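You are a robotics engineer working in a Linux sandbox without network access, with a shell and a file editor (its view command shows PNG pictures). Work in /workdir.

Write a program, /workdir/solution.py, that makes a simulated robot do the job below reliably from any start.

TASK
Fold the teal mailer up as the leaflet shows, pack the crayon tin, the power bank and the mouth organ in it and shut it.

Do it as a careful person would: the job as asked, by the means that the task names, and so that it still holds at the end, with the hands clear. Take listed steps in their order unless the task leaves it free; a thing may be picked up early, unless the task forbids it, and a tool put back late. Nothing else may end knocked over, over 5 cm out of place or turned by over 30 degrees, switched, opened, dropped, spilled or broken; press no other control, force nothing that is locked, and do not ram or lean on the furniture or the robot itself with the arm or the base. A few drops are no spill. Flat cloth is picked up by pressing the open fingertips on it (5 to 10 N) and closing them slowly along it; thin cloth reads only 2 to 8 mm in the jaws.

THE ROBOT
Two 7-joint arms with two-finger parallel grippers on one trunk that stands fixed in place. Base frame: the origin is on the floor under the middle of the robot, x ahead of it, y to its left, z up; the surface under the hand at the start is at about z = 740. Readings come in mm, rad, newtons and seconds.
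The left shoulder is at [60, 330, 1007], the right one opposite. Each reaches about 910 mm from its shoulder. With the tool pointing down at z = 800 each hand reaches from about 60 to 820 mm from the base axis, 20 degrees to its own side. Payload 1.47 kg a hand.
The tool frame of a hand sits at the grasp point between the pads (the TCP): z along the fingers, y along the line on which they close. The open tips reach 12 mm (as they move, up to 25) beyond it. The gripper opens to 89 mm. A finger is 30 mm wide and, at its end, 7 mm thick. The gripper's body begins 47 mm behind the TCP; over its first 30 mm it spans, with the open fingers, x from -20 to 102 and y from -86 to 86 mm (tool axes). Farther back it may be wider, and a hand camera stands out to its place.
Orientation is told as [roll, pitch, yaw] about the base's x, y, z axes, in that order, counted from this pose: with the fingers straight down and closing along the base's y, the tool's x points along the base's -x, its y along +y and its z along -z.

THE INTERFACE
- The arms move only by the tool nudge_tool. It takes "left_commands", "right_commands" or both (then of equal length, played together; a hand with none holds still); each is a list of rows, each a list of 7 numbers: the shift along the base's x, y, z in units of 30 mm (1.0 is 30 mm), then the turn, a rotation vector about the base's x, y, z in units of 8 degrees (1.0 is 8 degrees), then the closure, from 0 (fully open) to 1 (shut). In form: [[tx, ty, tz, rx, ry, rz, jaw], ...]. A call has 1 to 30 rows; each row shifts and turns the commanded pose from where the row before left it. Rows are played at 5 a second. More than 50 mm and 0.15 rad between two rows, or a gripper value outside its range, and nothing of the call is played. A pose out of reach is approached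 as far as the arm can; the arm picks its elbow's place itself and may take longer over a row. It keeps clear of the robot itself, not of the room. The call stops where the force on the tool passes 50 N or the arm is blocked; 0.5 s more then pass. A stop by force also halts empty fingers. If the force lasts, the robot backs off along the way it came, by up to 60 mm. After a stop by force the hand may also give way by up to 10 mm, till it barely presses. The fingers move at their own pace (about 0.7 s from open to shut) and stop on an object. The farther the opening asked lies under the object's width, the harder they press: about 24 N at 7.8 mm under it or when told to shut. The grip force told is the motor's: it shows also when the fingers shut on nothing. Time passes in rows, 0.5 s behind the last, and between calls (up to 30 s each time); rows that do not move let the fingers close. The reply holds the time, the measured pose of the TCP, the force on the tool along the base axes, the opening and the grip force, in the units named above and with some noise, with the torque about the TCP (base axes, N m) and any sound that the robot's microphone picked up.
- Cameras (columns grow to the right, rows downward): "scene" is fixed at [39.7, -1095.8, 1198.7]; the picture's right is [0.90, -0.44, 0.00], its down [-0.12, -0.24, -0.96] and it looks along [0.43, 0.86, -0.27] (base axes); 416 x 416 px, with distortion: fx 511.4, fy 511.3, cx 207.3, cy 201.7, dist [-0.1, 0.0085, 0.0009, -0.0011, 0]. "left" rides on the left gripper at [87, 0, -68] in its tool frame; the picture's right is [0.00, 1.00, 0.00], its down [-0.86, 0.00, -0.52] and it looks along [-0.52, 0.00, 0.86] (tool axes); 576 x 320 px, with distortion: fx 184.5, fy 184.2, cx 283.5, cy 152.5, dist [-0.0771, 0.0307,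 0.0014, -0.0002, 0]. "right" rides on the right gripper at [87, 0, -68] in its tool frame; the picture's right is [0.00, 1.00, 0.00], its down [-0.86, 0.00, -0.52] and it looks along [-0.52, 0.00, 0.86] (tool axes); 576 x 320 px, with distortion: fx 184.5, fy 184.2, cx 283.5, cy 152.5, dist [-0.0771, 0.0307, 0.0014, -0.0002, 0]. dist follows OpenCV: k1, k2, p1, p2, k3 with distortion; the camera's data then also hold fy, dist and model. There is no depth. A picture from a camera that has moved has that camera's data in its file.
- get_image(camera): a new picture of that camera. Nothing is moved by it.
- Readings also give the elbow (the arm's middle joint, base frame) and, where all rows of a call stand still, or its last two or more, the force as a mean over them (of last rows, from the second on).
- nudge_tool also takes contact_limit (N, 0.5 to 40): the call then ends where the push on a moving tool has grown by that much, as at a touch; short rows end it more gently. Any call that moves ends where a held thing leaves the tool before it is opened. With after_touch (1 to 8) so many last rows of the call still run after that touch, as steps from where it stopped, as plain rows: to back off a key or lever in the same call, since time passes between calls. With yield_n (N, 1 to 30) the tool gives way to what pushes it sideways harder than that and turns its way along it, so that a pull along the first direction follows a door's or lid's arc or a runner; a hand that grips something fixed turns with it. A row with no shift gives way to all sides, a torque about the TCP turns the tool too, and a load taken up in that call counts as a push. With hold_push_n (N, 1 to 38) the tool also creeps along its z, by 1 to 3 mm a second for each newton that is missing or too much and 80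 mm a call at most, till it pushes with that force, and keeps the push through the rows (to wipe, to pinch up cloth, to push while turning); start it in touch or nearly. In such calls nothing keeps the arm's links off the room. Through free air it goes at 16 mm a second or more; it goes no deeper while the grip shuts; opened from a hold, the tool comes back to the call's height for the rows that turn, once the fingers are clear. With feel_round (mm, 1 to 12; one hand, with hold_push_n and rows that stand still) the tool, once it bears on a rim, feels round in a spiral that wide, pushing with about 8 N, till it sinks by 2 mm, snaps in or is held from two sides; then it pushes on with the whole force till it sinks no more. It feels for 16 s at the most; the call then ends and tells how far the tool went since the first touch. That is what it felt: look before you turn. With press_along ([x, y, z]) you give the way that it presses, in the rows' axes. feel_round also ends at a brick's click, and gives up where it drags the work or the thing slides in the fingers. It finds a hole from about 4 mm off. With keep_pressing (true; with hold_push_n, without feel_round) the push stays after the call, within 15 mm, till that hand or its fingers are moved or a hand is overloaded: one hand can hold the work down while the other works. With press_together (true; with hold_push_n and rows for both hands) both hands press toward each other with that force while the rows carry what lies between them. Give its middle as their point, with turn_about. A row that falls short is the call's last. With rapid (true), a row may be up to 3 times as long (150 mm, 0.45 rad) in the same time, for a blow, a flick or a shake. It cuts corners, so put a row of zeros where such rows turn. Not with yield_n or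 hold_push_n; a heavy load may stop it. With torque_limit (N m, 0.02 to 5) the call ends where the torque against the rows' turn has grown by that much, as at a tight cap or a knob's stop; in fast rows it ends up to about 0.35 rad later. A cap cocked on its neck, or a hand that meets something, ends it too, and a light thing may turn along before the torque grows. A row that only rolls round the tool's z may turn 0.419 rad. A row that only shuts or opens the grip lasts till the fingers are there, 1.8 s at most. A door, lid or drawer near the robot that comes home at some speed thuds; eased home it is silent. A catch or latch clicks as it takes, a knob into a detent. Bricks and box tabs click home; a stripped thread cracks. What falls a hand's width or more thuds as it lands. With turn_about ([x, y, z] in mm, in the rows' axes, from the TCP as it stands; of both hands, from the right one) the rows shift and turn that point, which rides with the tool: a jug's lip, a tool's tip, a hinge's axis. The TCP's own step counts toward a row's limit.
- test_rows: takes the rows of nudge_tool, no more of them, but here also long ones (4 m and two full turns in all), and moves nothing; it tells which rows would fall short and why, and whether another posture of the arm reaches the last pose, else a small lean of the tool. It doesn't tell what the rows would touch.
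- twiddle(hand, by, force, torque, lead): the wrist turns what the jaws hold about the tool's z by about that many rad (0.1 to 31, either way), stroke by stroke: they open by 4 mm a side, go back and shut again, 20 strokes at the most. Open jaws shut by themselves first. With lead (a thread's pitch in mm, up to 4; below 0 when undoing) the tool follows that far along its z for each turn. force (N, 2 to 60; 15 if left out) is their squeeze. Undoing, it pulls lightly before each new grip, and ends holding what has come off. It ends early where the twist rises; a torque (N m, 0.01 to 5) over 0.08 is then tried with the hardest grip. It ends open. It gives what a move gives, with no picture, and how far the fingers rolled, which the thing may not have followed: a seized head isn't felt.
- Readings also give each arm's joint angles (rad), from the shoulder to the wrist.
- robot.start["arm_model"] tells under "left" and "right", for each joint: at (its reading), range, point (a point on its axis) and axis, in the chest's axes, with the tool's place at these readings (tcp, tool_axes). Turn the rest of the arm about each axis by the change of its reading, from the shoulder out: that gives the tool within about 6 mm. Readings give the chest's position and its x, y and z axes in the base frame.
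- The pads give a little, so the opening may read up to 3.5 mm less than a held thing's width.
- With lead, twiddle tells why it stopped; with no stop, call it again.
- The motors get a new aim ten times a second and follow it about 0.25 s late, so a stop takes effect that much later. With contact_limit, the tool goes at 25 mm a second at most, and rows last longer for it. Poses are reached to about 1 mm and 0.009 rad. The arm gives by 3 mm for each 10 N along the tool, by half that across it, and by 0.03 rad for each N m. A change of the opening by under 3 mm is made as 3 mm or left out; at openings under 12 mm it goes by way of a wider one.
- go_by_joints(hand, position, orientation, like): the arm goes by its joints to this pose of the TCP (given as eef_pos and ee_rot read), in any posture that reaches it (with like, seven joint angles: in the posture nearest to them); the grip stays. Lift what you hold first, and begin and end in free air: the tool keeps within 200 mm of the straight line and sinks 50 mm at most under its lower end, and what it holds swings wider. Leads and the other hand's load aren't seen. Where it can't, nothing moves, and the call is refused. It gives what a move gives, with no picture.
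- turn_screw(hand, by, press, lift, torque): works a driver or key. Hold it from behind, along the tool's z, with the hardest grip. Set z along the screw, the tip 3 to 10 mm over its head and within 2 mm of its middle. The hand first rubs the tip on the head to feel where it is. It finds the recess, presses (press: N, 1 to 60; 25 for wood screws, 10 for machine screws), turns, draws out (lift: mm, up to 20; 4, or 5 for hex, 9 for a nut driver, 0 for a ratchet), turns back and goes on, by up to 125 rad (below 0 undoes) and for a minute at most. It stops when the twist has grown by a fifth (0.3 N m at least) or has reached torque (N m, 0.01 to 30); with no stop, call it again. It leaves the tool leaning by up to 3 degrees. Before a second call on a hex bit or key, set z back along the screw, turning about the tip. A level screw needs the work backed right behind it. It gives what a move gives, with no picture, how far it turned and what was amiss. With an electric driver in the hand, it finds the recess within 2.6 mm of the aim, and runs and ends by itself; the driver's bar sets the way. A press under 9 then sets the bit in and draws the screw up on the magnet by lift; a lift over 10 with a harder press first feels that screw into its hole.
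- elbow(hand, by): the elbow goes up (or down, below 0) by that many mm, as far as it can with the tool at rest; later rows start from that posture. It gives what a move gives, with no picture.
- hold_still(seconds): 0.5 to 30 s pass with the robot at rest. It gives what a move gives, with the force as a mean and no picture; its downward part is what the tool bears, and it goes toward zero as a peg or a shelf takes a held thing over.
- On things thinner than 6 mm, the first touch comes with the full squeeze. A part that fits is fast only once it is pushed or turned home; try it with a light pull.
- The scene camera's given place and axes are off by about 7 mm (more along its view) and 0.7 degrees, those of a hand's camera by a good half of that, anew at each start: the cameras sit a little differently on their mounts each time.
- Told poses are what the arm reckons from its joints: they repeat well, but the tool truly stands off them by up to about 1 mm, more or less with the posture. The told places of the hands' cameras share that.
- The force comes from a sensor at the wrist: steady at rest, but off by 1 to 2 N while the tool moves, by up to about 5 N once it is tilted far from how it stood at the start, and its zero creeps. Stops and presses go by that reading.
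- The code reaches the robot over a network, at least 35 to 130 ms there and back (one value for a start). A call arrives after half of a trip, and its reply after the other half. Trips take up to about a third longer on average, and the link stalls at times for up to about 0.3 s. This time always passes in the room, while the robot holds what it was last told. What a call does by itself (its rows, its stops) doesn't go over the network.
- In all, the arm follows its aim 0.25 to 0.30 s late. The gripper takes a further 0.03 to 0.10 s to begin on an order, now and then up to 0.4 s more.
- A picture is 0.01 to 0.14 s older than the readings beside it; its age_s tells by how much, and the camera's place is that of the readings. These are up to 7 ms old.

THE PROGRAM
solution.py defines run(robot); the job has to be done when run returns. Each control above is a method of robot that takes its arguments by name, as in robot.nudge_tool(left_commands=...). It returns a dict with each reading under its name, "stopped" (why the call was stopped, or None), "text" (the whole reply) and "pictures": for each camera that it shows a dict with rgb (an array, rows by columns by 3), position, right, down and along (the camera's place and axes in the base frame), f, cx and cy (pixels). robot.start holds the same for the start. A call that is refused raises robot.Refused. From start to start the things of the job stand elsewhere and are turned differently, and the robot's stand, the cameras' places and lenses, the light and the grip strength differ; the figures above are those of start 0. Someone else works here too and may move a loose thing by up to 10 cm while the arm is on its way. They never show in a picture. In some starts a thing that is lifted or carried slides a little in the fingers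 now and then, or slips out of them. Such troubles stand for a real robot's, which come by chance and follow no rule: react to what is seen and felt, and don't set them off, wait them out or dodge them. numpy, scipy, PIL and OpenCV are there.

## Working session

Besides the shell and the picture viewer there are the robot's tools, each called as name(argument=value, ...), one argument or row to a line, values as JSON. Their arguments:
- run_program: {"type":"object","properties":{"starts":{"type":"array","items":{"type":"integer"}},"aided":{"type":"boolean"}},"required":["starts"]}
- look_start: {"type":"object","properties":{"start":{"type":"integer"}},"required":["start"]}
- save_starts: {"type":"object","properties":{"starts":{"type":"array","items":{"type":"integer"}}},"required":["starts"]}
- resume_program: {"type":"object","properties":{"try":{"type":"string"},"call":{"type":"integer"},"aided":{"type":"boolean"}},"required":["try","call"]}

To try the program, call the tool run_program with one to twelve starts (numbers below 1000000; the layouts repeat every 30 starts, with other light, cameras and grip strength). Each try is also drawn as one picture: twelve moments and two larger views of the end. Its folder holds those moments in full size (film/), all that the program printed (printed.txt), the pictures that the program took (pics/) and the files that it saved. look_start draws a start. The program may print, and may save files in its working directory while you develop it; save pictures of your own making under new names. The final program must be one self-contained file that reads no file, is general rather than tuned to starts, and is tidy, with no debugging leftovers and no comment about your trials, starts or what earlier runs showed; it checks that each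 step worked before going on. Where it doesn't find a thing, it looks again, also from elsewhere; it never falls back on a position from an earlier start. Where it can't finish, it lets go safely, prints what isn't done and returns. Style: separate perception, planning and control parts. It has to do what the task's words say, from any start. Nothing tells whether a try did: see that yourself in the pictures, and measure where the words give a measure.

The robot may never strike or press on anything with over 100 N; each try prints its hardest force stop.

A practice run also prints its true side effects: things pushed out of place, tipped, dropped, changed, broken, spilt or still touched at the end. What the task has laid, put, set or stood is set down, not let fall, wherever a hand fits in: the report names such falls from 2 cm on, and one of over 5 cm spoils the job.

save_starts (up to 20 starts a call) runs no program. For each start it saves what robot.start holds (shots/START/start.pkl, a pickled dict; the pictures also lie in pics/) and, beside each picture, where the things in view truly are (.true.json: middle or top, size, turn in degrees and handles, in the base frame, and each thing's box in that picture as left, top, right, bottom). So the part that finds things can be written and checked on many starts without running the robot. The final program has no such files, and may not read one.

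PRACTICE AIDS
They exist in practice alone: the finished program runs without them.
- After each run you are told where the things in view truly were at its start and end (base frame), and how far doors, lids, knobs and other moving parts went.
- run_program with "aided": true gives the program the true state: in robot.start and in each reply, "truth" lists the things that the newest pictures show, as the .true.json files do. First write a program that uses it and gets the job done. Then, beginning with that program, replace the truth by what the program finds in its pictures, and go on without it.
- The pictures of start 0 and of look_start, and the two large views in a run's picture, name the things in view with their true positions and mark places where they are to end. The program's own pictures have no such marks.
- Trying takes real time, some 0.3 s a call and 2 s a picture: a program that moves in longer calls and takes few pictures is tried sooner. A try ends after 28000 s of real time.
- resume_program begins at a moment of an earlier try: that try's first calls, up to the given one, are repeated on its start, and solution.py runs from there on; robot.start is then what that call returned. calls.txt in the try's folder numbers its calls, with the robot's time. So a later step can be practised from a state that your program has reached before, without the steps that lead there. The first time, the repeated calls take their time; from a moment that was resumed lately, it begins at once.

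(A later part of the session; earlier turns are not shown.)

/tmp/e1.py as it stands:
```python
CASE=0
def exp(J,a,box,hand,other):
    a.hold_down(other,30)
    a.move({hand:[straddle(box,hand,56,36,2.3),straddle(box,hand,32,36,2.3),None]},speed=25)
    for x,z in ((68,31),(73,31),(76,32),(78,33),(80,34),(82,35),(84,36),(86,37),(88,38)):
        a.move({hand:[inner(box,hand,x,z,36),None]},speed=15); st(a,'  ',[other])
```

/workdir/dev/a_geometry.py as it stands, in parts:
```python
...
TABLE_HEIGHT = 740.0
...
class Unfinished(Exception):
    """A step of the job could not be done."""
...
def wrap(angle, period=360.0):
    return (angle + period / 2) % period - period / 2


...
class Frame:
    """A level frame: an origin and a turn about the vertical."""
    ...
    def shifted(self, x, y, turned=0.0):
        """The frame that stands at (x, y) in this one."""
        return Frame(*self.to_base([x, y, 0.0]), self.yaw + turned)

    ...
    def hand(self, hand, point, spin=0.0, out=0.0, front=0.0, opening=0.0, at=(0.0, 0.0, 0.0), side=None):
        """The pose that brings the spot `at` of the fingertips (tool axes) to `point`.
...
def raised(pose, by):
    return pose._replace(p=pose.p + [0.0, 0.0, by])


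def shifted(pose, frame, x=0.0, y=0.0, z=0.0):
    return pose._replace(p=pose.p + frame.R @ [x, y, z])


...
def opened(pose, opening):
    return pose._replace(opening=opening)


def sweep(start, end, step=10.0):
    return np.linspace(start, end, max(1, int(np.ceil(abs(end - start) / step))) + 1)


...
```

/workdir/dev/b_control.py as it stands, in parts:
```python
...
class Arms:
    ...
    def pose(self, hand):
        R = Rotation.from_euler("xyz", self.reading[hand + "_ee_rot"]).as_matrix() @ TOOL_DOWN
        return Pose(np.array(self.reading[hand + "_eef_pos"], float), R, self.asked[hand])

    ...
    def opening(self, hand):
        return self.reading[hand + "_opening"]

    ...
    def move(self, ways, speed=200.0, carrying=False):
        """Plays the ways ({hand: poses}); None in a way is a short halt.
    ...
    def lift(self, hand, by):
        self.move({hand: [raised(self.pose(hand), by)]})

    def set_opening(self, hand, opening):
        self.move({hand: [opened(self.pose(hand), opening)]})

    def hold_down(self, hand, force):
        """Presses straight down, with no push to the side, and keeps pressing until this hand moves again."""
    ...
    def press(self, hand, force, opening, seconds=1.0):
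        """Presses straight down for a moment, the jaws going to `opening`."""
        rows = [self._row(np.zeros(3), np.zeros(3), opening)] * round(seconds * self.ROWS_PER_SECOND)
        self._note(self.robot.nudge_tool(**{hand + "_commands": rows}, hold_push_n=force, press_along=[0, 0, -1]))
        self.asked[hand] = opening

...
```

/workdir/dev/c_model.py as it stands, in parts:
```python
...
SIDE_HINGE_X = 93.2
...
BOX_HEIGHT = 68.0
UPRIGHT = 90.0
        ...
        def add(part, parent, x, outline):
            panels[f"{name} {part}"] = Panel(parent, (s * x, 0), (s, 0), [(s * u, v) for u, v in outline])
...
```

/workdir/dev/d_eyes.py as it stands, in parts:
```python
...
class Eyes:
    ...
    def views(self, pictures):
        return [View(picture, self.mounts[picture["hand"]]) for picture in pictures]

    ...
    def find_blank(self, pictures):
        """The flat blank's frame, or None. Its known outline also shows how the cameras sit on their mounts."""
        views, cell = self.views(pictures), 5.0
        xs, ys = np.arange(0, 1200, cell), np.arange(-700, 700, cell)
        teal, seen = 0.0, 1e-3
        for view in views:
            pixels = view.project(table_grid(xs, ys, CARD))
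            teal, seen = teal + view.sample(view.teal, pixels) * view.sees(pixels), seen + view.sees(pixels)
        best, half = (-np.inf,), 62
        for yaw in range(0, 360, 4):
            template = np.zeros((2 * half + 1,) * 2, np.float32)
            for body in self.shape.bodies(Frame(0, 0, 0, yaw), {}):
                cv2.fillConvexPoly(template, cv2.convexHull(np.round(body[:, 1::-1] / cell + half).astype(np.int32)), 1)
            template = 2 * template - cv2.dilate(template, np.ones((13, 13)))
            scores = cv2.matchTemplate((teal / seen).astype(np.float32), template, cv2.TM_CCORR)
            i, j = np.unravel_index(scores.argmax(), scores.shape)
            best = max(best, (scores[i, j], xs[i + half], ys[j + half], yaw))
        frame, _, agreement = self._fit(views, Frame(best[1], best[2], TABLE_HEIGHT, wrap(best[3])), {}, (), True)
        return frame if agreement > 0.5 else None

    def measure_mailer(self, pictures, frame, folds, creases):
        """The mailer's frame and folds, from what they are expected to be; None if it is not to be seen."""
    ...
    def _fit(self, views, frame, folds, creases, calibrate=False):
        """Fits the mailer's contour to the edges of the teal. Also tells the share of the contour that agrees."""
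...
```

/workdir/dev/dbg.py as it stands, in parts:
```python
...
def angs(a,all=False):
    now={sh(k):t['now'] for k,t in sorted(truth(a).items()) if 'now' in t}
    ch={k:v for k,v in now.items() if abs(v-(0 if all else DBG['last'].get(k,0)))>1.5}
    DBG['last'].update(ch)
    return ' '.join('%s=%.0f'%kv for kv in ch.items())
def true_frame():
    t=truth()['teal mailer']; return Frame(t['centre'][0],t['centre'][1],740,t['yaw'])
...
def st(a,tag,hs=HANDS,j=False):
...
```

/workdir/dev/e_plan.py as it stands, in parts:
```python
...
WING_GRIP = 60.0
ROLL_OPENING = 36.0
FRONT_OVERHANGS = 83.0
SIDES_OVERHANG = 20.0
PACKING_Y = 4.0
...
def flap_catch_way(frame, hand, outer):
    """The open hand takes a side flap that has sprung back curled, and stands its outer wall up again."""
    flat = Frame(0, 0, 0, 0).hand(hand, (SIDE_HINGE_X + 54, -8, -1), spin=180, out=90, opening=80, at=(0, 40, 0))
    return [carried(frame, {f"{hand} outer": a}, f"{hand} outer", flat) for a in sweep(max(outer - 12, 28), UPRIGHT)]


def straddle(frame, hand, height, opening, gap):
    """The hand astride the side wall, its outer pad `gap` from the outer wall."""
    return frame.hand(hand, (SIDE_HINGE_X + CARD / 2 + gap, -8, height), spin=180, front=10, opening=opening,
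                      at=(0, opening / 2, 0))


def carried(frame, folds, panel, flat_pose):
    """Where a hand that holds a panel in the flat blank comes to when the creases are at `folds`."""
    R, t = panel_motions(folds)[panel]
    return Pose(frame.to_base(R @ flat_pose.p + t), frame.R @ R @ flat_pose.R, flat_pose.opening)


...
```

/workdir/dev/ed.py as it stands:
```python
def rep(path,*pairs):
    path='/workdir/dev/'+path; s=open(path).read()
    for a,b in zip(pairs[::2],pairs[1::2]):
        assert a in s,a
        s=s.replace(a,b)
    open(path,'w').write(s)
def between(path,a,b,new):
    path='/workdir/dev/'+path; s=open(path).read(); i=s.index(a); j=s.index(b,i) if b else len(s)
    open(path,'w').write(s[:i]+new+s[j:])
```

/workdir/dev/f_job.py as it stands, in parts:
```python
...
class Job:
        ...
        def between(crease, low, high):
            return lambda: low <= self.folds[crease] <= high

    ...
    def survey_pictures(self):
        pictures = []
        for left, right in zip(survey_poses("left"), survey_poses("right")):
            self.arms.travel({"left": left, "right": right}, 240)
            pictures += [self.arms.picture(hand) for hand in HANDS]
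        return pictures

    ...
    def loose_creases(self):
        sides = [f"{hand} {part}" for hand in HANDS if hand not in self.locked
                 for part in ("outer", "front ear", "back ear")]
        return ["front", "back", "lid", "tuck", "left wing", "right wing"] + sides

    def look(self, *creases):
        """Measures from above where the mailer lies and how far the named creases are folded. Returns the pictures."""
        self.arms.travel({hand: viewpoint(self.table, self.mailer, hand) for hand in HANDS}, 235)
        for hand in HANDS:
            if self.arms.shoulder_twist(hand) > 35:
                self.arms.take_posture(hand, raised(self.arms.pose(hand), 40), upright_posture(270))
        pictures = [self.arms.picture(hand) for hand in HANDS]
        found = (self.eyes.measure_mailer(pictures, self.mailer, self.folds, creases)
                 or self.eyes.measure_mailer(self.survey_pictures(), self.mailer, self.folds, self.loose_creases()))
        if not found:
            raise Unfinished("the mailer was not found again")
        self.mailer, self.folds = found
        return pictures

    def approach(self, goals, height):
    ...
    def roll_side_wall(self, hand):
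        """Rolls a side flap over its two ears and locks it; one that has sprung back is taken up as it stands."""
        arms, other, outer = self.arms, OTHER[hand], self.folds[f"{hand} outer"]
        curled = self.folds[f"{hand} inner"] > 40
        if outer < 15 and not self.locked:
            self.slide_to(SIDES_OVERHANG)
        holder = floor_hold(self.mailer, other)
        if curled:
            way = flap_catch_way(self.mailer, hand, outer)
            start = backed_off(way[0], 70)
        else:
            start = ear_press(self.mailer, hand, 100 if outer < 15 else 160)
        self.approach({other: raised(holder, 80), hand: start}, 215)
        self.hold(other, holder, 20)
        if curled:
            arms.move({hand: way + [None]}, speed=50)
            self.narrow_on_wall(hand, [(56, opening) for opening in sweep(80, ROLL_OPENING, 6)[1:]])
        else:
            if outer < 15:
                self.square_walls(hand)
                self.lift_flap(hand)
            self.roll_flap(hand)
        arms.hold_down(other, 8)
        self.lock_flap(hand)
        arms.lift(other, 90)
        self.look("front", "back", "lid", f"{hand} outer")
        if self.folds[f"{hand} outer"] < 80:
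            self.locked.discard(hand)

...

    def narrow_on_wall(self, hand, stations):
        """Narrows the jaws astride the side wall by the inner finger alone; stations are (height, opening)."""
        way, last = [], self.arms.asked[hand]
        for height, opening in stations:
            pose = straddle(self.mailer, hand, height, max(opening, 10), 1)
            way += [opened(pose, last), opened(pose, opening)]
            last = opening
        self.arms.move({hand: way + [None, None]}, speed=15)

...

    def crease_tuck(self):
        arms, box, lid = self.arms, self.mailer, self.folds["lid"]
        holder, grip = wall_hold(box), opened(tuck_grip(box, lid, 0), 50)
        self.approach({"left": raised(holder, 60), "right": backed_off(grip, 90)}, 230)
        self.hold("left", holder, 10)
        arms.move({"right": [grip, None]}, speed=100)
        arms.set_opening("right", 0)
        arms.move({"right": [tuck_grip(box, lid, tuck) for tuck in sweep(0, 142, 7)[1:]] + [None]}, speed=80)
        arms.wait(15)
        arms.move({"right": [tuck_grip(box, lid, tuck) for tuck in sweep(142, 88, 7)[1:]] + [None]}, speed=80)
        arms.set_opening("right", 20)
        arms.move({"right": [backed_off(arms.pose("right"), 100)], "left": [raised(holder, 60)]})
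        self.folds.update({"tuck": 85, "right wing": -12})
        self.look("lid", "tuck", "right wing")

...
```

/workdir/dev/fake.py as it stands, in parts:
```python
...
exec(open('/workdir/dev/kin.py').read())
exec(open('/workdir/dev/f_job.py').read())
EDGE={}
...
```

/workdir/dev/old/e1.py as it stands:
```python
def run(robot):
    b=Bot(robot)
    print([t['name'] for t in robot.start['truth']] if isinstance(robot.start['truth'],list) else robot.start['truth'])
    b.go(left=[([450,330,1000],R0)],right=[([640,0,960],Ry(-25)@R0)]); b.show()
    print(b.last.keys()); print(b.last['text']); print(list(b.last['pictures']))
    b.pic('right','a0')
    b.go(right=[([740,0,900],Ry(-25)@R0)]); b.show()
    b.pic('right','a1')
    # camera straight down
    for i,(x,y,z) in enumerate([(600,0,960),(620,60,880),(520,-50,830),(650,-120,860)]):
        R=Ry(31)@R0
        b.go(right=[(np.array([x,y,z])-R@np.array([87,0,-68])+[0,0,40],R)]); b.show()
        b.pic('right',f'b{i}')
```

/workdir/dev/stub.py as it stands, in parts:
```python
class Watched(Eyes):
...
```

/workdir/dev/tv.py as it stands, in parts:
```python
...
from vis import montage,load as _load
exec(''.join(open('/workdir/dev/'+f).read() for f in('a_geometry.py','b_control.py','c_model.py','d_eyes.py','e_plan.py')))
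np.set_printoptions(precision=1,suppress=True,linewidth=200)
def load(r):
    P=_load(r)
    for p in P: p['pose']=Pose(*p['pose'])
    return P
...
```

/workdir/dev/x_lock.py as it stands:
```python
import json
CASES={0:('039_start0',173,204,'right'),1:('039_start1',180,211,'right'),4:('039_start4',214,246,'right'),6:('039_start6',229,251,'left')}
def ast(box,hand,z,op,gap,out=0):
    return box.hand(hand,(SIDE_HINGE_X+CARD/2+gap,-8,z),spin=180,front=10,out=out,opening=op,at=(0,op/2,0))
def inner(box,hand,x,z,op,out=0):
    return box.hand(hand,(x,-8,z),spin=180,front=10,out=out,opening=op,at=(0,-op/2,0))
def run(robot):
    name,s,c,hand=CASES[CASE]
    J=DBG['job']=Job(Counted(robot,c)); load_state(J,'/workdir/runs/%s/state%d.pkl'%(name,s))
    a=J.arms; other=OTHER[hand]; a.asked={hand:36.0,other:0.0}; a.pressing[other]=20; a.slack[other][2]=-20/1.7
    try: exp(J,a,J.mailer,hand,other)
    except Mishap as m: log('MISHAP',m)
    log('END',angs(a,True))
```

resume_program(
  try="039_start0",
  call=204,
  aided=true,
)

```text
start 0: the program ran to its end; ended at 470 s after 16 calls; force stops 1, the hardest at 50 N; side effects: lost mailer is still touched; lost mailer right inner is still touched; picture: runs/041_start0/film.png
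truly, at the start (base frame, mm): teal mailer middle [599.0, 22.0, 741.0], turned -152.0 degrees; crayon tin middle [447.0, -236.0, 748.0], turned 126.0 degrees; teal mailer inside top [601.0, 18.0, 743.0], turned -152.0 degrees; power bank middle [559.0, -299.0, 748.0], turned 149.0 degrees; mouth organ middle [431.0, 405.0, 749.0], turned -43.0 degrees; teal mailer front wall middle [558.0, 100.0, 741.0], turned to 0.0 degrees (shut 90.0, open 0.0); teal mailer right front ear middle [457.0, 46.0, 741.0], turned to -0.0 degrees (shut 90.0, open 0.0); teal mailer left front ear middle [660.0, 153.0, 741.0], turned to -0.0 degrees (shut 90.0, open 0.0); teal mailer right inner wall middle [425.0, -70.0, 741.0], turned to 0.0 degrees (shut 90.0, open 0.0); teal mailer right wall top middle [456.0, -53.0, 741.0], turned to 0.0 degrees (shut 90.0, open 0.0); teal mailer right outer wall middle [488.0, -37.0, 741.0], turned to -0.0 degrees (shut 90.0, open 0.0); teal mailer right back ear middle [538.0, -109.0, 741.0], turned to 0.0 degrees (shut 90.0, open 0.0); teal mailer left outer wall middle [711.0, 80.0, 741.0], turned to -0.0 degrees (shut 90.0, open 0.0); teal mailer right lid wing middle [587.0, -184.0, 741.0], turned to 0.0 degrees (shut 90.0, open 0.0); teal mailer left wall top middle [743.0, 97.0, 741.0], turned to 0.0 degrees (shut 90.0, open 0.0); teal mailer left inner wall middle [774.0, 113.0, 741.0], turned to 0.0 degrees (shut 90.0, open 0.0)
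truly, at the end (base frame, mm): teal mailer middle [361.0, -33.0, 741.0], turned -87.0 degrees; crayon tin middle [449.0, -410.0, 748.0], turned 125.0 degrees; teal mailer inside top [365.0, -33.0, 743.0], turned -87.0 degrees; power bank middle [586.0, -410.0, 748.0], turned 149.0 degrees; teal mailer right back ear middle [402.0, -121.0, 776.0], turned to 89.4 degrees (shut 90.0, open 0.0); teal mailer right wall top middle [366.0, -124.0, 807.0], turned to 74.5 degrees (shut 90.0, open 0.0); teal mailer right outer wall middle [366.0, -127.0, 774.0], turned to 89.3 degrees (shut 90.0, open 0.0); teal mailer left back ear middle [391.0, 58.0, 776.0], turned to 90.6 degrees (shut 90.0, open 0.0); teal mailer right inner wall middle [366.0, -116.0, 777.0], turned to 97.3 degrees (shut 90.0, open 0.0); teal mailer left front ear middle [324.0, 55.0, 773.0], turned to 90.0 degrees (shut 90.0, open 0.0); teal mailer back wall middle [421.0, -30.0, 774.0], turned to 82.7 degrees (shut 90.0, open 0.0); teal mailer right lid wing middle [474.0, -133.0, 842.0], turned to 1.2 degrees (shut 90.0, open 0.0); teal mailer right front ear middle [334.0, -125.0, 773.0], turned to 89.4 degrees (shut 90.0, open 0.0); teal mailer front wall middle [304.0, -37.0, 774.0], turned to 89.3 degrees (shut 90.0, open 0.0); teal mailer left outer wall middle [353.0, 92.0, 742.0], turned to 0.1 degrees (shut 90.0, open 0.0); teal mailer lid middle [468.0, -27.0, 841.0], turned to -43.1 degrees (shut 90.0, open 0.0)
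truly, parts that move: teal mailer front wall turns from 90 (shut) to 0 (open) degrees: 0 at the start, 0 to 89.3 on the way, 89.3 at the end; teal mailer right front ear turns from 90 (shut) to 0 (open) degrees: -0 at the start, -0 to 89.6 on the way, 89.4 at the end; teal mailer left front ear turns from 90 (shut) to 0 (open) degrees: -0 at the start, -0 to 90.1 on the way, 90 at the end; teal mailer right inner wall turns from 90 (shut) to 0 (open) degrees: 0 at the start, 0 to 97.3 on the way, 97.3 at the end; teal mailer right wall top turns from 90 (shut) to 0 (open) degrees: 0 at the start, 0 to 97.5 on the way, 74.5 at the end; teal mailer right outer wall turns from 90 (shut) to 0 (open) degrees: -0 at the start, -0 to 90.1 on the way, 89.3 at the end; teal mailer right back ear turns from 90 (shut) to 0 (open) degrees: 0 at the start, 0 to 90.2 on the way, 89.4 at the end; teal mailer left outer wall turns from 90 (shut) to 0 (open) degrees: -0 at the start, -0 to 0.1 on the way, 0.1 at the end
```

```bash
cd /workdir; cut -c1-130 runs/041_start0/log.txt
```

```text
#207 452s exp:hold l(-44,-53,6) F(0,1,28) M(-4,-59,1)y-2 t0 tin(449,-410,748)y125 t0 bank(586,-410,748)y149 t0 organ(431,405,749)y
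#210 457s move:hold l(-44,-53,6) F(0,-1,28) M(-3,-61,1)y-2 t0 RiW=13 RoW=88 RWt=98
#211 460s exp:1752 r(76,-11,34) F(-2,-6,6) o38 M(-1,-56,1)y1 t0 bW=84 RiW=56 RWt=94
#212 461s exp:1754 r(86,-9,30) F(-2,-8,8) o37 M(-1,-55,1)y2 t0 RiW=65
#212 461s    l(-43,-50,6) F(2,2,29) 
#213 463s exp:1754 r(89,-8,30) F(-6,-8,4) o37 M(0,-55,1)y2 t0 RiW=68
#213 463s    l(-43,-51,6) F(2,2,29) 
#214 464s exp:1754 r(93,-8,31) F(-10,-4,-2) o38 M(0,-55,1)y3 t0 RiW=74 RWt=90
#214 464s    l(-42,-50,6) F(3,2,29) 
#215 465s exp:1754 r(96,-7,33) F(-12,-2,-4) o38 M(0,-54,1)y3 t0 RiW=82 RWt=84
#215 465s    l(-42,-50,6) F(3,2,29) 
#216 466s exp:1754 r(98,-7,36) F(-12,-1,-2) o38 M(1,-55,1)y3 t0 RiW=88 RWt=81
#216 466s    l(-42,-50,6) F(4,2,28) 
#217 467s exp:1754 r(99,-8,36) F(-13,-2,-0) o38 M(1,-55,1)y2 t0 RiW=89
#217 467s    l(-41,-51,6) F(4,2,28) 
#218 468s exp:1754 r(102,-8,37) F(-12,-3,3) o39 M(3,-55,1)y2 t0 RiW=92 RWt=78
#218 468s    l(-41,-51,7) F(5,1,30) 
#219 469s exp:1754 r(102,-8,37) F(-16,-2,1) o40 
#219 469s    l(-41,-51,7) F(5,1,30) 
#220 470s exp:1754 r(106,-9,38) F(-17,-2,0) o40 M(5,-55,1)y1 t0 bW=83 RiW=97 RWt=74
#220 470s    l(-39,-50,6) F(7,2,29) 
END bW=83 fW=89 LbE=91 LfE=90 Lid=-43 RbE=89 RfE=89 RiW=97 RoW=89 RWt=74
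```

```bash
cd /workdir; python3 - <<'EOF'
exec(open('/workdir/dev/ed.py').read())
rep('x_lock.py',"    try: exp(","    J.mailer=true_frame().shifted(0,1); angs(a)\n    try: exp(")
EOF
grep -c true_frame dev/x_lock.py; ./mk dev/x_lock.py /tmp/e1.py
```

```text
1
```

resume_program(
  try="039_start0",
  call=204,
  aided=true,
)

```text
start 0: the program ran to its end; ended at 469 s after 17 calls; force stops 1, the hardest at 50 N; side effects: lost mailer is still touched; lost mailer right inner is still touched; picture: runs/042_start0/film.png
truly, at the start (base frame, mm): teal mailer middle [599.0, 22.0, 741.0], turned -152.0 degrees; crayon tin middle [447.0, -236.0, 748.0], turned 126.0 degrees; teal mailer inside top [601.0, 18.0, 743.0], turned -152.0 degrees; power bank middle [559.0, -299.0, 748.0], turned 149.0 degrees; mouth organ middle [431.0, 405.0, 749.0], turned -43.0 degrees; teal mailer front wall middle [558.0, 100.0, 741.0], turned to 0.0 degrees (shut 90.0, open 0.0); teal mailer right front ear middle [457.0, 46.0, 741.0], turned to -0.0 degrees (shut 90.0, open 0.0); teal mailer left front ear middle [660.0, 153.0, 741.0], turned to -0.0 degrees (shut 90.0, open 0.0); teal mailer right inner wall middle [425.0, -70.0, 741.0], turned to 0.0 degrees (shut 90.0, open 0.0); teal mailer right wall top middle [456.0, -53.0, 741.0], turned to 0.0 degrees (shut 90.0, open 0.0); teal mailer right outer wall middle [488.0, -37.0, 741.0], turned to -0.0 degrees (shut 90.0, open 0.0); teal mailer right back ear middle [538.0, -109.0, 741.0], turned to 0.0 degrees (shut 90.0, open 0.0); teal mailer left outer wall middle [711.0, 80.0, 741.0], turned to -0.0 degrees (shut 90.0, open 0.0); teal mailer right lid wing middle [587.0, -184.0, 741.0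], turned to 0.0 degrees (shut 90.0, open 0.0); teal mailer left wall top middle [743.0, 97.0, 741.0], turned to 0.0 degrees (shut 90.0, open 0.0); teal mailer left inner wall middle [774.0, 113.0, 741.0], turned to 0.0 degrees (shut 90.0, open 0.0)
truly, at the end (base frame, mm): teal mailer middle [356.0, -33.0, 741.0], turned -89.0 degrees; crayon tin middle [449.0, -410.0, 748.0], turned 125.0 degrees; teal mailer inside top [360.0, -33.0, 743.0], turned -89.0 degrees; power bank middle [586.0, -410.0, 748.0], turned 149.0 degrees; teal mailer right wall top middle [357.0, -124.0, 806.0], turned to 97.9 degrees (shut 90.0, open 0.0); teal mailer right outer wall middle [357.0, -127.0, 774.0], turned to 89.1 degrees (shut 90.0, open 0.0); teal mailer right inner wall middle [357.0, -110.0, 775.0], turned to 63.4 degrees (shut 90.0, open 0.0); teal mailer right front ear middle [326.0, -124.0, 773.0], turned to 89.4 degrees (shut 90.0, open 0.0); teal mailer left back ear middle [386.0, 57.0, 773.0], turned to 90.6 degrees (shut 90.0, open 0.0); teal mailer left front ear middle [322.0, 56.0, 773.0], turned to 90.0 degrees (shut 90.0, open 0.0); teal mailer right back ear middle [389.0, -123.0, 773.0], turned to 89.5 degrees (shut 90.0, open 0.0); teal mailer back wall middle [412.0, -32.0, 774.0], turned to 89.5 degrees (shut 90.0, open 0.0); teal mailer left outer wall middle [353.0, 93.0, 742.0], turned to 0.0 degrees (shut 90.0, open 0.0); teal mailer front wall middle [299.0, -35.0, 774.0], turned to 89.3 degrees (shut 90.0, open 0.0); teal mailer right lid wing middle [452.0, -138.0, 847.0], turned to 1.2 degrees (shut 90.0, open 0.0); teal mailer left lid wing middle [449.0, 74.0, 846.0], turned to 0.0 degrees (shut 90.0, open 0.0)
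truly, parts that move: teal mailer front wall turns from 90 (shut) to 0 (open) degrees: 0 at the start, 0 to 89.3 on the way, 89.3 at the end; teal mailer right front ear turns from 90 (shut) to 0 (open) degrees: -0 at the start, -0 to 89.9 on the way, 89.4 at the end; teal mailer left front ear turns from 90 (shut) to 0 (open) degrees: -0 at the start, -0 to 90.1 on the way, 90 at the end; teal mailer right inner wall turns from 90 (shut) to 0 (open) degrees: 0 at the start, 0 to 63.5 on the way, 63.4 at the end; teal mailer right wall top turns from 90 (shut) to 0 (open) degrees: 0 at the start, 0 to 99.3 on the way, 97.9 at the end; teal mailer right outer wall turns from 90 (shut) to 0 (open) degrees: -0 at the start, -0 to 90.4 on the way, 89.1 at the end; teal mailer right back ear turns from 90 (shut) to 0 (open) degrees: 0 at the start, 0 to 90.2 on the way, 89.5 at the end; teal mailer left outer wall turns from 90 (shut) to 0 (open) degrees: -0 at the start, -0 to -0 on the way, 0 at the end
```

```bash
cd /workdir; cut -c1-130 runs/042_start0/log.txt
```

```text
#207 452s exp:hold l(-40,3,6) F(0,1,28) M(0,-1,1)y0 t0 tin(449,-410,748)y125 t0 bank(586,-410,748)y149 t0 organ(431,405,749)y-43 t
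#208 454s exp:1753 r(79,-9,32) F(-1,1,2) o36 RiW=45 RWt=99
#209 456s exp:1755 r(86,-9,30) F(-2,0,0) o36 RiW=56
#209 456s    l(-40,3,6) F(-1,0,30) 
#210 457s exp:1755 r(91,-8,31) F(-3,0,-0) o36 RiW=61
#210 457s    l(-40,3,6) F(-1,0,30) 
#211 458s exp:1755 r(93,-8,32) F(-6,0,-0) o37 RiW=63
#211 458s    l(-40,3,6) F(-1,0,30) 
#212 459s exp:1755 r(94,-8,33) F(-9,0,-2) o38 
#212 459s    l(-40,3,6) F(-1,1,30) 
#216 465s move:hold l(-40,4,6) F(0,-1,31) M(8,-1,1)y1 t0 RiW=55 RWt=98
#217 465s exp:1755 r(98,-7,34) o36 RiW=59
#217 465s    l(-40,4,6) F(0,-1,31) 
#218 466s exp:1755 r(100,-8,35) o36 
#218 466s    l(-40,4,6) F(0,-1,31) 
#219 467s exp:1755 r(102,-8,37) o36 RiW=63
#219 467s    l(-39,4,6) F(0,-1,31) 
#220 468s exp:1755 r(103,-8,36) F(-4,-2,1) o37 
#220 468s    l(-39,4,6) F(0,-1,31) 
#221 470s exp:1755 r(104,-8,39) F(-8,0,-2) o38 
#221 470s    l(-39,4,6) F(0,-1,31) 
END bW=90 fW=89 LbE=91 LfE=90 Lid=-43 RbE=90 RfE=89 RiW=63 RoW=89 RWt=98
```

```bash
cd /workdir; cat > /tmp/e1.py <<'EOF'
CASE=0
def exp(J,a,box,hand,other):
    a.hold_down(other,8)
    a.move({hand:[straddle(box,hand,56,36,2.3),straddle(box,hand,32,36,2.3),None]},speed=25)
    J.narrow_on_wall(hand,[(32,32),(32,28),(32,24),(32,21)])
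    a.set_opening(hand,0)
    for op,out in ((20,3),(19,6),(17,9),(15,12),(14,6),(11,0)):
        a.move({hand:[opened(ast(box,hand,32,op,0.5,out),0),None]},speed=15); st(a,'  ',[other])
EOF
./mk dev/x_lock.py /tmp/e1.py
```

```text
(no output)
```

resume_program(
  try="039_start0",
  call=204,
  aided=true,
)

```text
start 0: the program ran to its end; ended at 464 s after 11 calls; force stops 0; side effects: lost mailer is still touched; lost mailer right side is still touched; lost mailer right inner is still touched; picture: runs/043_start0/film.png
truly, at the start (base frame, mm): teal mailer middle [599.0, 22.0, 741.0], turned -152.0 degrees; crayon tin middle [447.0, -236.0, 748.0], turned 126.0 degrees; teal mailer inside top [601.0, 18.0, 743.0], turned -152.0 degrees; power bank middle [559.0, -299.0, 748.0], turned 149.0 degrees; mouth organ middle [431.0, 405.0, 749.0], turned -43.0 degrees; teal mailer front wall middle [558.0, 100.0, 741.0], turned to 0.0 degrees (shut 90.0, open 0.0); teal mailer right front ear middle [457.0, 46.0, 741.0], turned to -0.0 degrees (shut 90.0, open 0.0); teal mailer left front ear middle [660.0, 153.0, 741.0], turned to -0.0 degrees (shut 90.0, open 0.0); teal mailer right inner wall middle [425.0, -70.0, 741.0], turned to 0.0 degrees (shut 90.0, open 0.0); teal mailer right wall top middle [456.0, -53.0, 741.0], turned to 0.0 degrees (shut 90.0, open 0.0); teal mailer right outer wall middle [488.0, -37.0, 741.0], turned to -0.0 degrees (shut 90.0, open 0.0); teal mailer right back ear middle [538.0, -109.0, 741.0], turned to 0.0 degrees (shut 90.0, open 0.0); teal mailer left outer wall middle [711.0, 80.0, 741.0], turned to -0.0 degrees (shut 90.0, open 0.0); teal mailer right lid wing middle [587.0, -184.0,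 741.0], turned to 0.0 degrees (shut 90.0, open 0.0); teal mailer left wall top middle [743.0, 97.0, 741.0], turned to 0.0 degrees (shut 90.0, open 0.0); teal mailer left inner wall middle [774.0, 113.0, 741.0], turned to 0.0 degrees (shut 90.0, open 0.0)
truly, at the end (base frame, mm): teal mailer middle [355.0, -25.0, 741.0], turned -89.0 degrees; crayon tin middle [449.0, -410.0, 748.0], turned 125.0 degrees; teal mailer inside top [359.0, -25.0, 743.0], turned -89.0 degrees; power bank middle [586.0, -410.0, 748.0], turned 149.0 degrees; teal mailer right wall top middle [357.0, -115.0, 808.0], turned to 71.5 degrees (shut 90.0, open 0.0); teal mailer right inner wall middle [357.0, -109.0, 777.0], turned to 102.4 degrees (shut 90.0, open 0.0); teal mailer right outer wall middle [357.0, -119.0, 774.0], turned to 89.6 degrees (shut 90.0, open 0.0); teal mailer right front ear middle [325.0, -116.0, 773.0], turned to 89.5 degrees (shut 90.0, open 0.0); teal mailer right back ear middle [389.0, -115.0, 773.0], turned to 89.5 degrees (shut 90.0, open 0.0); teal mailer left back ear middle [386.0, 65.0, 773.0], turned to 90.7 degrees (shut 90.0, open 0.0); teal mailer left front ear middle [322.0, 64.0, 773.0], turned to 90.0 degrees (shut 90.0, open 0.0); teal mailer back wall middle [412.0, -24.0, 774.0], turned to 89.2 degrees (shut 90.0, open 0.0); teal mailer front wall middle [299.0, -26.0, 774.0], turned to 89.3 degrees (shut 90.0, open 0.0); teal mailer left outer wall middle [354.0, 101.0, 742.0], turned to 0.3 degrees (shut 90.0, open 0.0); teal mailer right lid wing middle [452.0, -130.0, 847.0], turned to 1.3 degrees (shut 90.0, open 0.0); teal mailer lid middle [451.0, -24.0, 846.0], turned to -43.0 degrees (shut 90.0, open 0.0)
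truly, parts that move: teal mailer front wall turns from 90 (shut) to 0 (open) degrees: 0 at the start, 0 to 89.3 on the way, 89.3 at the end; teal mailer right front ear turns from 90 (shut) to 0 (open) degrees: -0 at the start, -0 to 89.9 on the way, 89.5 at the end; teal mailer left front ear turns from 90 (shut) to 0 (open) degrees: -0 at the start, -0 to 90.1 on the way, 90 at the end; teal mailer right inner wall turns from 90 (shut) to 0 (open) degrees: 0 at the start, 0 to 102.4 on the way, 102.4 at the end; teal mailer right wall top turns from 90 (shut) to 0 (open) degrees: 0 at the start, 0 to 99.2 on the way, 71.5 at the end; teal mailer right outer wall turns from 90 (shut) to 0 (open) degrees: -0 at the start, -0 to 90.3 on the way, 89.6 at the end; teal mailer right back ear turns from 90 (shut) to 0 (open) degrees: 0 at the start, 0 to 90.2 on the way, 89.5 at the end; teal mailer left outer wall turns from 90 (shut) to 0 (open) degrees: -0 at the start, -0 to 0.4 on the way, 0.3 at the end
```

```bash
cd /workdir; cut -c1-130 runs/043_start0/log.txt
```

```text
#206 450s exp:hold l(-41,2,6) F(0,0,9) M(0,-1,1)y0 t0 tin(449,-410,748)y125 t0 bank(586,-410,748)y149 t0 organ(431,405,749)y-43 t0
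#207 453s exp:1753 r(79,-8,32) F(-2,1,2) o36 RiW=45 RWt=99
#208 456s narrow_on_wa:1549 r(85,-8,32) o22 M(2,-1,1)y0 t0 RiW=61
#209 457s exp:1755 r(86,-8,31) F(1,0,3) o22 RiW=64 RWt=98
#210 458s exp:1757 r(87,-9,32) F(4,1,-0) o20 M(1,-1,2)y0 t0 RiW=74 RWt=90
#210 458s    l(-41,2,7) F(0,0,8) 
#211 460s exp:1757 r(85,-8,33) F(3,1,-0) o16 M(-2,-1,2)y1 t0 RiW=91 RWt=79
#211 460s    l(-42,2,7) F(-1,0,8) 
#212 461s exp:1757 r(86,-8,33) F(0,0,-2) o14 M(-2,-2,2)y1 t0 RiW=99 RWt=73
#212 461s    l(-41,2,7) F(-1,0,8) 
#213 462s exp:1757 r(88,-7,33) F(-3,0,1) o16 M(0,-2,1)y1 t0 RWt=71
#213 462s    l(-40,2,6) F(2,-1,9) 
#214 463s exp:1757 r(88,-8,34) o14 M(0,-2,2)y1 t0 RWt=73
#214 463s    l(-40,2,7) F(2,0,7) 
#215 464s exp:1757 r(89,-8,34) F(0,-2,3) o13 M(0,-2,1)y1 t0 RiW=102 RWt=72
#215 464s    l(-40,2,6) F(2,0,7) 
END bW=89 fW=89 LbE=91 LfE=90 Lid=-43 RbE=90 RfE=90 RiW=102 RoW=90 RWt=72
```

```bash
cd /workdir; cat > /tmp/e1.py <<'EOF'
CASE=0
def exp(J,a,box,hand,other):
    a.hold_down(other,8)
    a.move({hand:[straddle(box,hand,56,36,2.3),straddle(box,hand,32,36,2.3),None]},speed=25)
    J.narrow_on_wall(hand,[(32,32),(32,28),(32,24),(32,21)])
    a.set_opening(hand,0)
    for k in range(3):
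        op=a.opening(hand)
        a.move({hand:[opened(ast(box,hand,32,max(op-7,12),0.5,o),0) for o in (3,6,9)]+[None]},speed=15)
        a.move({hand:[opened(ast(box,hand,z,10,0,o),0) for z,o in ((33,6),(34,3),(35,0))]+[None,None]},speed=15)
        a.move({hand:[opened(ast(box,hand,32,10,0,0),0),None]},speed=15)
    a.move({hand:[opened(a.pose(hand),40),None,None]})
    a.move({hand: [raised(a.pose(hand), 70)]}, speed=60)
    top = box.hand(hand, (87, -2, BOX_HEIGHT + 5), spin=180, front=5)
    a.move({hand: [raised(top, 25), None, None, top, None]}, speed=100)
    a.press(hand, 22, 0, seconds=2.4)
    a.lift(hand, 45)
EOF
./mk dev/x_lock.py /tmp/e1.py
```

```text
(no output)
```

resume_program(
  try="039_start0",
  call=204,
  aided=true,
)

```text
start 0: the program ran to its end; ended at 479 s after 19 calls; force stops 0; side effects: lost mailer is still touched; picture: runs/044_start0/film.png
truly, at the start (base frame, mm): teal mailer middle [599.0, 22.0, 741.0], turned -152.0 degrees; crayon tin middle [447.0, -236.0, 748.0], turned 126.0 degrees; teal mailer inside top [601.0, 18.0, 743.0], turned -152.0 degrees; power bank middle [559.0, -299.0, 748.0], turned 149.0 degrees; mouth organ middle [431.0, 405.0, 749.0], turned -43.0 degrees; teal mailer front wall middle [558.0, 100.0, 741.0], turned to 0.0 degrees (shut 90.0, open 0.0); teal mailer right front ear middle [457.0, 46.0, 741.0], turned to -0.0 degrees (shut 90.0, open 0.0); teal mailer left front ear middle [660.0, 153.0, 741.0], turned to -0.0 degrees (shut 90.0, open 0.0); teal mailer right inner wall middle [425.0, -70.0, 741.0], turned to 0.0 degrees (shut 90.0, open 0.0); teal mailer right wall top middle [456.0, -53.0, 741.0], turned to 0.0 degrees (shut 90.0, open 0.0); teal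 mailer right outer wall middle [488.0, -37.0, 741.0], turned to -0.0 degrees (shut 90.0, open 0.0); teal mailer right back ear middle [538.0, -109.0, 741.0], turned to 0.0 degrees (shut 90.0, open 0.0); teal mailer left outer wall middle [711.0, 80.0, 741.0], turned to -0.0 degrees (shut 90.0, open 0.0); teal mailer right lid wing middle [587.0, -184.0, 741.0], turned to 0.0 degrees (shut 90.0, open 0.0); teal mailer left wall top middle [743.0, 97.0, 741.0], turned to 0.0 degrees (shut 90.0, open 0.0); teal mailer left inner wall middle [774.0, 113.0, 741.0], turned to 0.0 degrees (shut 90.0, open 0.0)
truly, at the end (base frame, mm): teal mailer middle [356.0, -25.0, 741.0], turned -90.0 degrees; crayon tin middle [449.0, -410.0, 748.0], turned 125.0 degrees; teal mailer inside top [360.0, -25.0, 743.0], turned -90.0 degrees; power bank middle [586.0, -410.0, 748.0], turned 149.0 degrees; teal mailer left back ear middle [388.0, 65.0, 773.0], turned to 90.7 degrees (shut 90.0, open 0.0); teal mailer left front ear middle [324.0, 65.0, 773.0], turned to 90.1 degrees (shut 90.0, open 0.0); teal mailer right wall top middle [356.0, -115.0, 806.0], turned to 92.9 degrees (shut 90.0, open 0.0); teal mailer back wall middle [413.0, -25.0, 774.0], turned to 90.0 degrees (shut 90.0, open 0.0); teal mailer front wall middle [299.0, -25.0, 774.0], turned to 89.3 degrees (shut 90.0, open 0.0); teal mailer left outer wall middle [356.0, 101.0, 742.0], turned to 0.2 degrees (shut 90.0, open 0.0); teal mailer right inner wall middle [356.0, -111.0, 774.0], turned to 86.4 degrees (shut 90.0, open 0.0); teal mailer right outer wall middle [356.0, -119.0, 774.0], turned to 89.6 degrees (shut 90.0, open 0.0); teal mailer right front ear middle [324.0, -115.0, 773.0], turned to 89.5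 degrees (shut 90.0, open 0.0); teal mailer right lid wing middle [450.0, -131.0, 847.0], turned to 1.3 degrees (shut 90.0, open 0.0); teal mailer right back ear middle [388.0, -115.0, 773.0], turned to 89.5 degrees (shut 90.0, open 0.0); teal mailer lid middle [450.0, -25.0, 847.0], turned to -43.0 degrees (shut 90.0, open 0.0)
truly, parts that move: teal mailer front wall turns from 90 (shut) to 0 (open) degrees: 0 at the start, 0 to 89.3 on the way, 89.3 at the end; teal mailer right front ear turns from 90 (shut) to 0 (open) degrees: -0 at the start, -0 to 90 on the way, 89.5 at the end; teal mailer left front ear turns from 90 (shut) to 0 (open) degrees: -0 at the start, -0 to 90.1 on the way, 90.1 at the end; teal mailer right inner wall turns from 90 (shut) to 0 (open) degrees: 0 at the start, 0 to 112.6 on the way, 86.4 at the end; teal mailer right wall top turns from 90 (shut) to 0 (open) degrees: 0 at the start, 0 to 99.4 on the way, 92.9 at the end; teal mailer right outer wall turns from 90 (shut) to 0 (open) degrees: -0 at the start, -0 to 90.4 on the way, 89.6 at the end; teal mailer right back ear turns from 90 (shut) to 0 (open) degrees: 0 at the start, 0 to 90.2 on the way, 89.5 at the end; teal mailer left outer wall turns from 90 (shut) to 0 (open) degrees: -0 at the start, -0 to 0.2 on the way, 0.2 at the end
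```

```bash
cd /workdir; cut -c1-130 runs/044_start0/log.txt
```

```text
#206 450s exp:hold l(-41,2,6) F(0,0,9) M(0,-1,1)y0 t0 tin(449,-410,748)y125 t0 bank(586,-410,748)y149 t0 organ(431,405,749)y-43 t0
#207 453s exp:1753 r(78,-8,32) F(-2,1,2) o36 RiW=45 RWt=99
#208 455s narrow_on_wa:1549 r(85,-8,32) F(-4,0,0) o22 M(1,-1,1)y0 t0 RiW=62
#209 456s exp:1755 r(86,-8,32) F(1,0,3) o21 M(1,-1,2)y0 t0 RiW=68 RWt=95
#210 458s exp:1758 r(89,-8,33) o14 RiW=98 RWt=74
#211 461s exp:1759 r(90,-8,35) F(2,0,-1) o9 M(0,-1,2)y0 t0 RiW=110 RWt=70
#212 462s exp:1760 r(89,-8,34) F(5,-1,3) o9 M(0,-1,1)y0 t0 
#213 463s exp:1758 r(88,-8,35) F(-3,-1,6) o13 M(0,-1,2)y0 t0 RiW=113 RWt=61
#214 464s exp:1759 r(91,-7,34) F(3,1,6) o10 M(1,-1,2)y1 t0 RiW=109 RWt=71
#215 465s exp:1760 r(90,-7,34) F(6,0,10) o10 M(0,-1,1)y0 t0 
#216 467s exp:1758 r(88,-7,34) F(-2,0,12) o14 M(0,-1,2)y0 t0 RWt=66
#217 468s exp:1759 r(90,-8,33) F(3,2,7) o10 RWt=70
#218 469s exp:1760 r(90,-8,33) F(5,0,10) o10 M(0,-1,1)y0 t0 
#219 471s exp:1761 r(90,-9,34) o40 RiW=104 RWt=76
#220 473s exp:1762 r(90,-11,99) o40 
#221 475s exp:1764 r(86,-2,74) 
#222 478s exp:pres r(85,-2,68) F(4,-8,22) RiW=86 RWt=94 SOUND heard: click, click
#223 479s exp:1766 r(86,-3,104) 
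END bW=90 fW=89 LbE=91 LfE=90 Lid=-43 RbE=90 RfE=90 RiW=86 RoW=90 RWt=93
```

```bash
cd /workdir; python3 - <<'EOF'
exec(open('/workdir/dev/ed.py').read())
rep('e_plan.py','''    flat = Frame(0, 0, 0, 0).hand(hand, (SIDE_HINGE_X + 54, -8, -1), spin=180, out=90, opening=80, at=(0, 40, 0))
    return [carried(frame, {f"{hand} outer": a}, f"{hand} outer", flat) for a in sweep(max(outer - 12, 28), UPRIGHT)]
''','''    flat = Frame(0, 0, 0, 0).hand(hand, (SIDE_HINGE_X + 54, -8, -1), spin=180, out=90, opening=CATCH_OPENING,
                                  at=(0, CATCH_OPENING / 2, 0))
    return [carried(frame, {f"{hand} outer": a}, f"{hand} outer", flat) for a in sweep(max(outer - 8, 28), UPRIGHT)]
''','ROLL_OPENING = 36.0\n','ROLL_OPENING = 36.0\nCATCH_OPENING = 46.0\n',
'''def straddle(frame, hand, height, opening, gap):''','''def straddle(frame, hand, height, opening, gap, out=0.0):''',
'''spin=180, front=10, opening=opening,
                      at=(0, opening / 2, 0))''','''spin=180, out=out, front=10,
                      opening=opening, at=(0, opening / 2, 0))''')
between('f_job.py','    def narrow_on_wall','    def crease_tuck','''    def narrow_on_wall(self, hand, height, openings):
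        """Narrows the jaws astride the side wall by the inner finger alone."""
        way, last = [], self.arms.asked[hand]
        for opening in openings:
            pose = straddle(self.mailer, hand, height, opening, 1)
            way += [opened(pose, last), pose]
            last = opening
        self.arms.move({hand: way + [None]}, speed=15)

    def squeeze_wall(self, hand):
        """Squeezes the inner wall against the ears. Its tabs catch on the floor; rocking the hand lifts them over."""
        arms, box = self.arms, self.mailer
        arms.move({hand: [straddle(box, hand, height, ROLL_OPENING, 2.3) for height in (56, 32)] + [None]}, speed=25)
        self.narrow_on_wall(hand, 32, (32, 28, 24, 21))
        arms.set_opening(hand, 0)
        for _ in range(5):
            width = max(arms.opening(hand) - 7, 12)
            way = [straddle(box, hand, 32, width, 0.5, out) for out in (3, 6, 9, 9)]
            way += [straddle(box, hand, 35 - out / 3, 10, 0, out) for out in (6, 3, 0, 0)]
            arms.move({hand: [opened(pose, 0) for pose in way] + [None]}, speed=15)
            if arms.opening(hand) < 12:
                break
        lowered = raised(arms.pose(hand), -2)
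        arms.move({hand: [lowered, None, opened(lowered, 40), None, None]})
        arms.move({hand: [raised(arms.pose(hand), 70)]}, speed=60)

    def lock_flap(self, hand):
        """Squeezes the rolled flap together and presses it down until its tabs click into the floor."""
        arms, clicks = self.arms, self.arms.clicks
        try:
            self.squeeze_wall(hand)
            top = self.mailer.hand(hand, (87, -2, BOX_HEIGHT + 5), spin=180, front=5)
            arms.move({hand: [raised(top, 25), None, None, top, None]}, speed=100)
            arms.press(hand, 22, 0, seconds=2.4)
            arms.lift(hand, 45)
        finally:
            self.folds.update({f"{hand} {part}": UPRIGHT for part in ("outer", "top", "inner")})
            if arms.clicks > clicks:
                self.locked.add(hand)

''')
rep('f_job.py','''            self.narrow_on_wall(hand, [(56, opening) for opening in sweep(80, ROLL_OPENING, 6)[1:]])''','''            self.narrow_on_wall(hand, 56, sweep(CATCH_OPENING, ROLL_OPENING, 5)[1:])''',
'''        found = (self.eyes.measure_mailer(pictures, self.mailer, self.folds, creases)
                 or self.eyes.measure_mailer(self.survey_pictures(), self.mailer, self.folds, self.loose_creases()))
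        if not found:
            raise Unfinished("the mailer was not found again")
        self.mailer, self.folds = found
        return pictures
''','''        self.mailer, self.folds = self.eyes.measure_mailer(pictures, self.mailer, self.folds, creases) or self.search()
        return pictures

    def search(self):
        """Looks over the whole table for a mailer that is not where it should be. Returns its frame and folds."""
        flat = max(map(abs, self.folds.values())) < 15
        for _ in range(2):
            pictures = self.survey_pictures()
            for guess in (self.mailer, self.eyes.likeliest_place(pictures, self.folds)):
                found = self.eyes.measure_mailer(pictures, guess, self.folds, [] if flat else self.loose_creases())
                if found:
                    return found
        raise Unfinished("the mailer was not found again")
''')
rep('d_eyes.py','''        views, cell = self.views(pictures), 5.0
        xs, ys = np.arange(0, 1200, cell), np.arange(-700, 700, cell)
        teal, seen = 0.0, 1e-3
        for view in views:
''','''        frame, _, agreement = self._fit(self.views(pictures), self.likeliest_place(pictures, {}), {}, (), True)
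        return frame if agreement > 0.5 else None

    def likeliest_place(self, pictures, folds):
        """Roughly where on the whole table the mailer's ground plan covers the most teal."""
        cell = 5.0
        xs, ys = np.arange(0, 1200, cell), np.arange(-700, 700, cell)
        teal, seen = 0.0, 1e-3
        for view in self.views(pictures):
''','Frame(0, 0, 0, yaw), {}):','Frame(0, 0, 0, yaw), folds):',
'''        frame, _, agreement = self._fit(views, Frame(best[1], best[2], TABLE_HEIGHT, wrap(best[3])), {}, (), True)
        return frame if agreement > 0.5 else None
''','''        return Frame(best[1], best[2], TABLE_HEIGHT, wrap(best[3]))
''')
EOF
grep -n "#219\|#22[0-9]\|SEE" runs/039_start0/log.txt | sed -n '/#219/,/#226/p' | cut -c1-150
cat > /tmp/e1.py <<'EOF'
CASE=0
CASES[0]=('039_start0',173,219,'right')
def exp(J,a,box,hand,other):
    a.asked[hand]=0.0; a.pressing={}; a.slack[other][:]=0
    J.eyes=E=Watched(); S=pickle.load(open('/workdir/runs/039_start0/state173.pkl','rb')); E.mounts=S['eyes']; E.table,E.free_depth=J.table,J.free_depth
    J.folds.update({f"{hand} {part}": UPRIGHT for part in ("outer", "top", "inner")})
    J.look("front", "back", "lid", f"{hand} outer")
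    J.roll_side_wall(hand)
EOF
./mk dev/x_lock.py /tmp/e1.py; cat dev/tv.py | head -30
```

```text
181:#219 481s roll_side_wa:1511 l(-42,3,99) M(2,0,1)y1 t0 
182:#220 486s look:1191 l(-129,58,239) r(130,59,240) 
183:SEE 0.5,0.7,0.0 f=89(89) b=90(90) Lid=-44(-43) Ro=52(52)
184:#223 491s roll_side_wa:1499 l(-40,3,88) r(165,-8,109) o80 M(0,-1,1)y-0 t0 
186:#226 493s roll_side_wa:1500 l(-41,3,13) 
import sys,time;sys.path.insert(0,'/workdir/dev')
import vis
from vis import montage,load as _load
exec(''.join(open('/workdir/dev/'+f).read() for f in('a_geometry.py','b_control.py','c_model.py','d_eyes.py','e_plan.py')))
np.set_printoptions(precision=1,suppress=True,linewidth=200)
def load(r):
    P=_load(r)
    for p in P: p['pose']=Pose(*p['pose'])
    return P
def tframe(p,n='teal mailer'):
    t=p['truth'][n]; return Frame(*t['centre'][:2],740,t['yaw'])
def tfolds(p):
    m={'front wall':'front','back wall':'back','tuck flap':'tuck'}
    return {m.get(k,k.replace(' wall top',' top').replace(' wall','').replace(' lid wing',' wing')):t['now'] for k,t in p['truth'].items() if 'now' in t}
def draw(E,v,F,folds,s=2):
    im=cv2.resize(np.clip(v.rgb*255*(0.6+0.4*v.clear[...,None]),0,255).astype(np.uint8),None,fx=s,fy=s,interpolation=cv2.INTER_CUBIC)
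    for q in E.shape.contour(v,F,folds)[2]: cv2.circle(im,tuple(int(round((c+.5)*s-.5)) for c in q),1,(255,0,0),-1)
    return im
```

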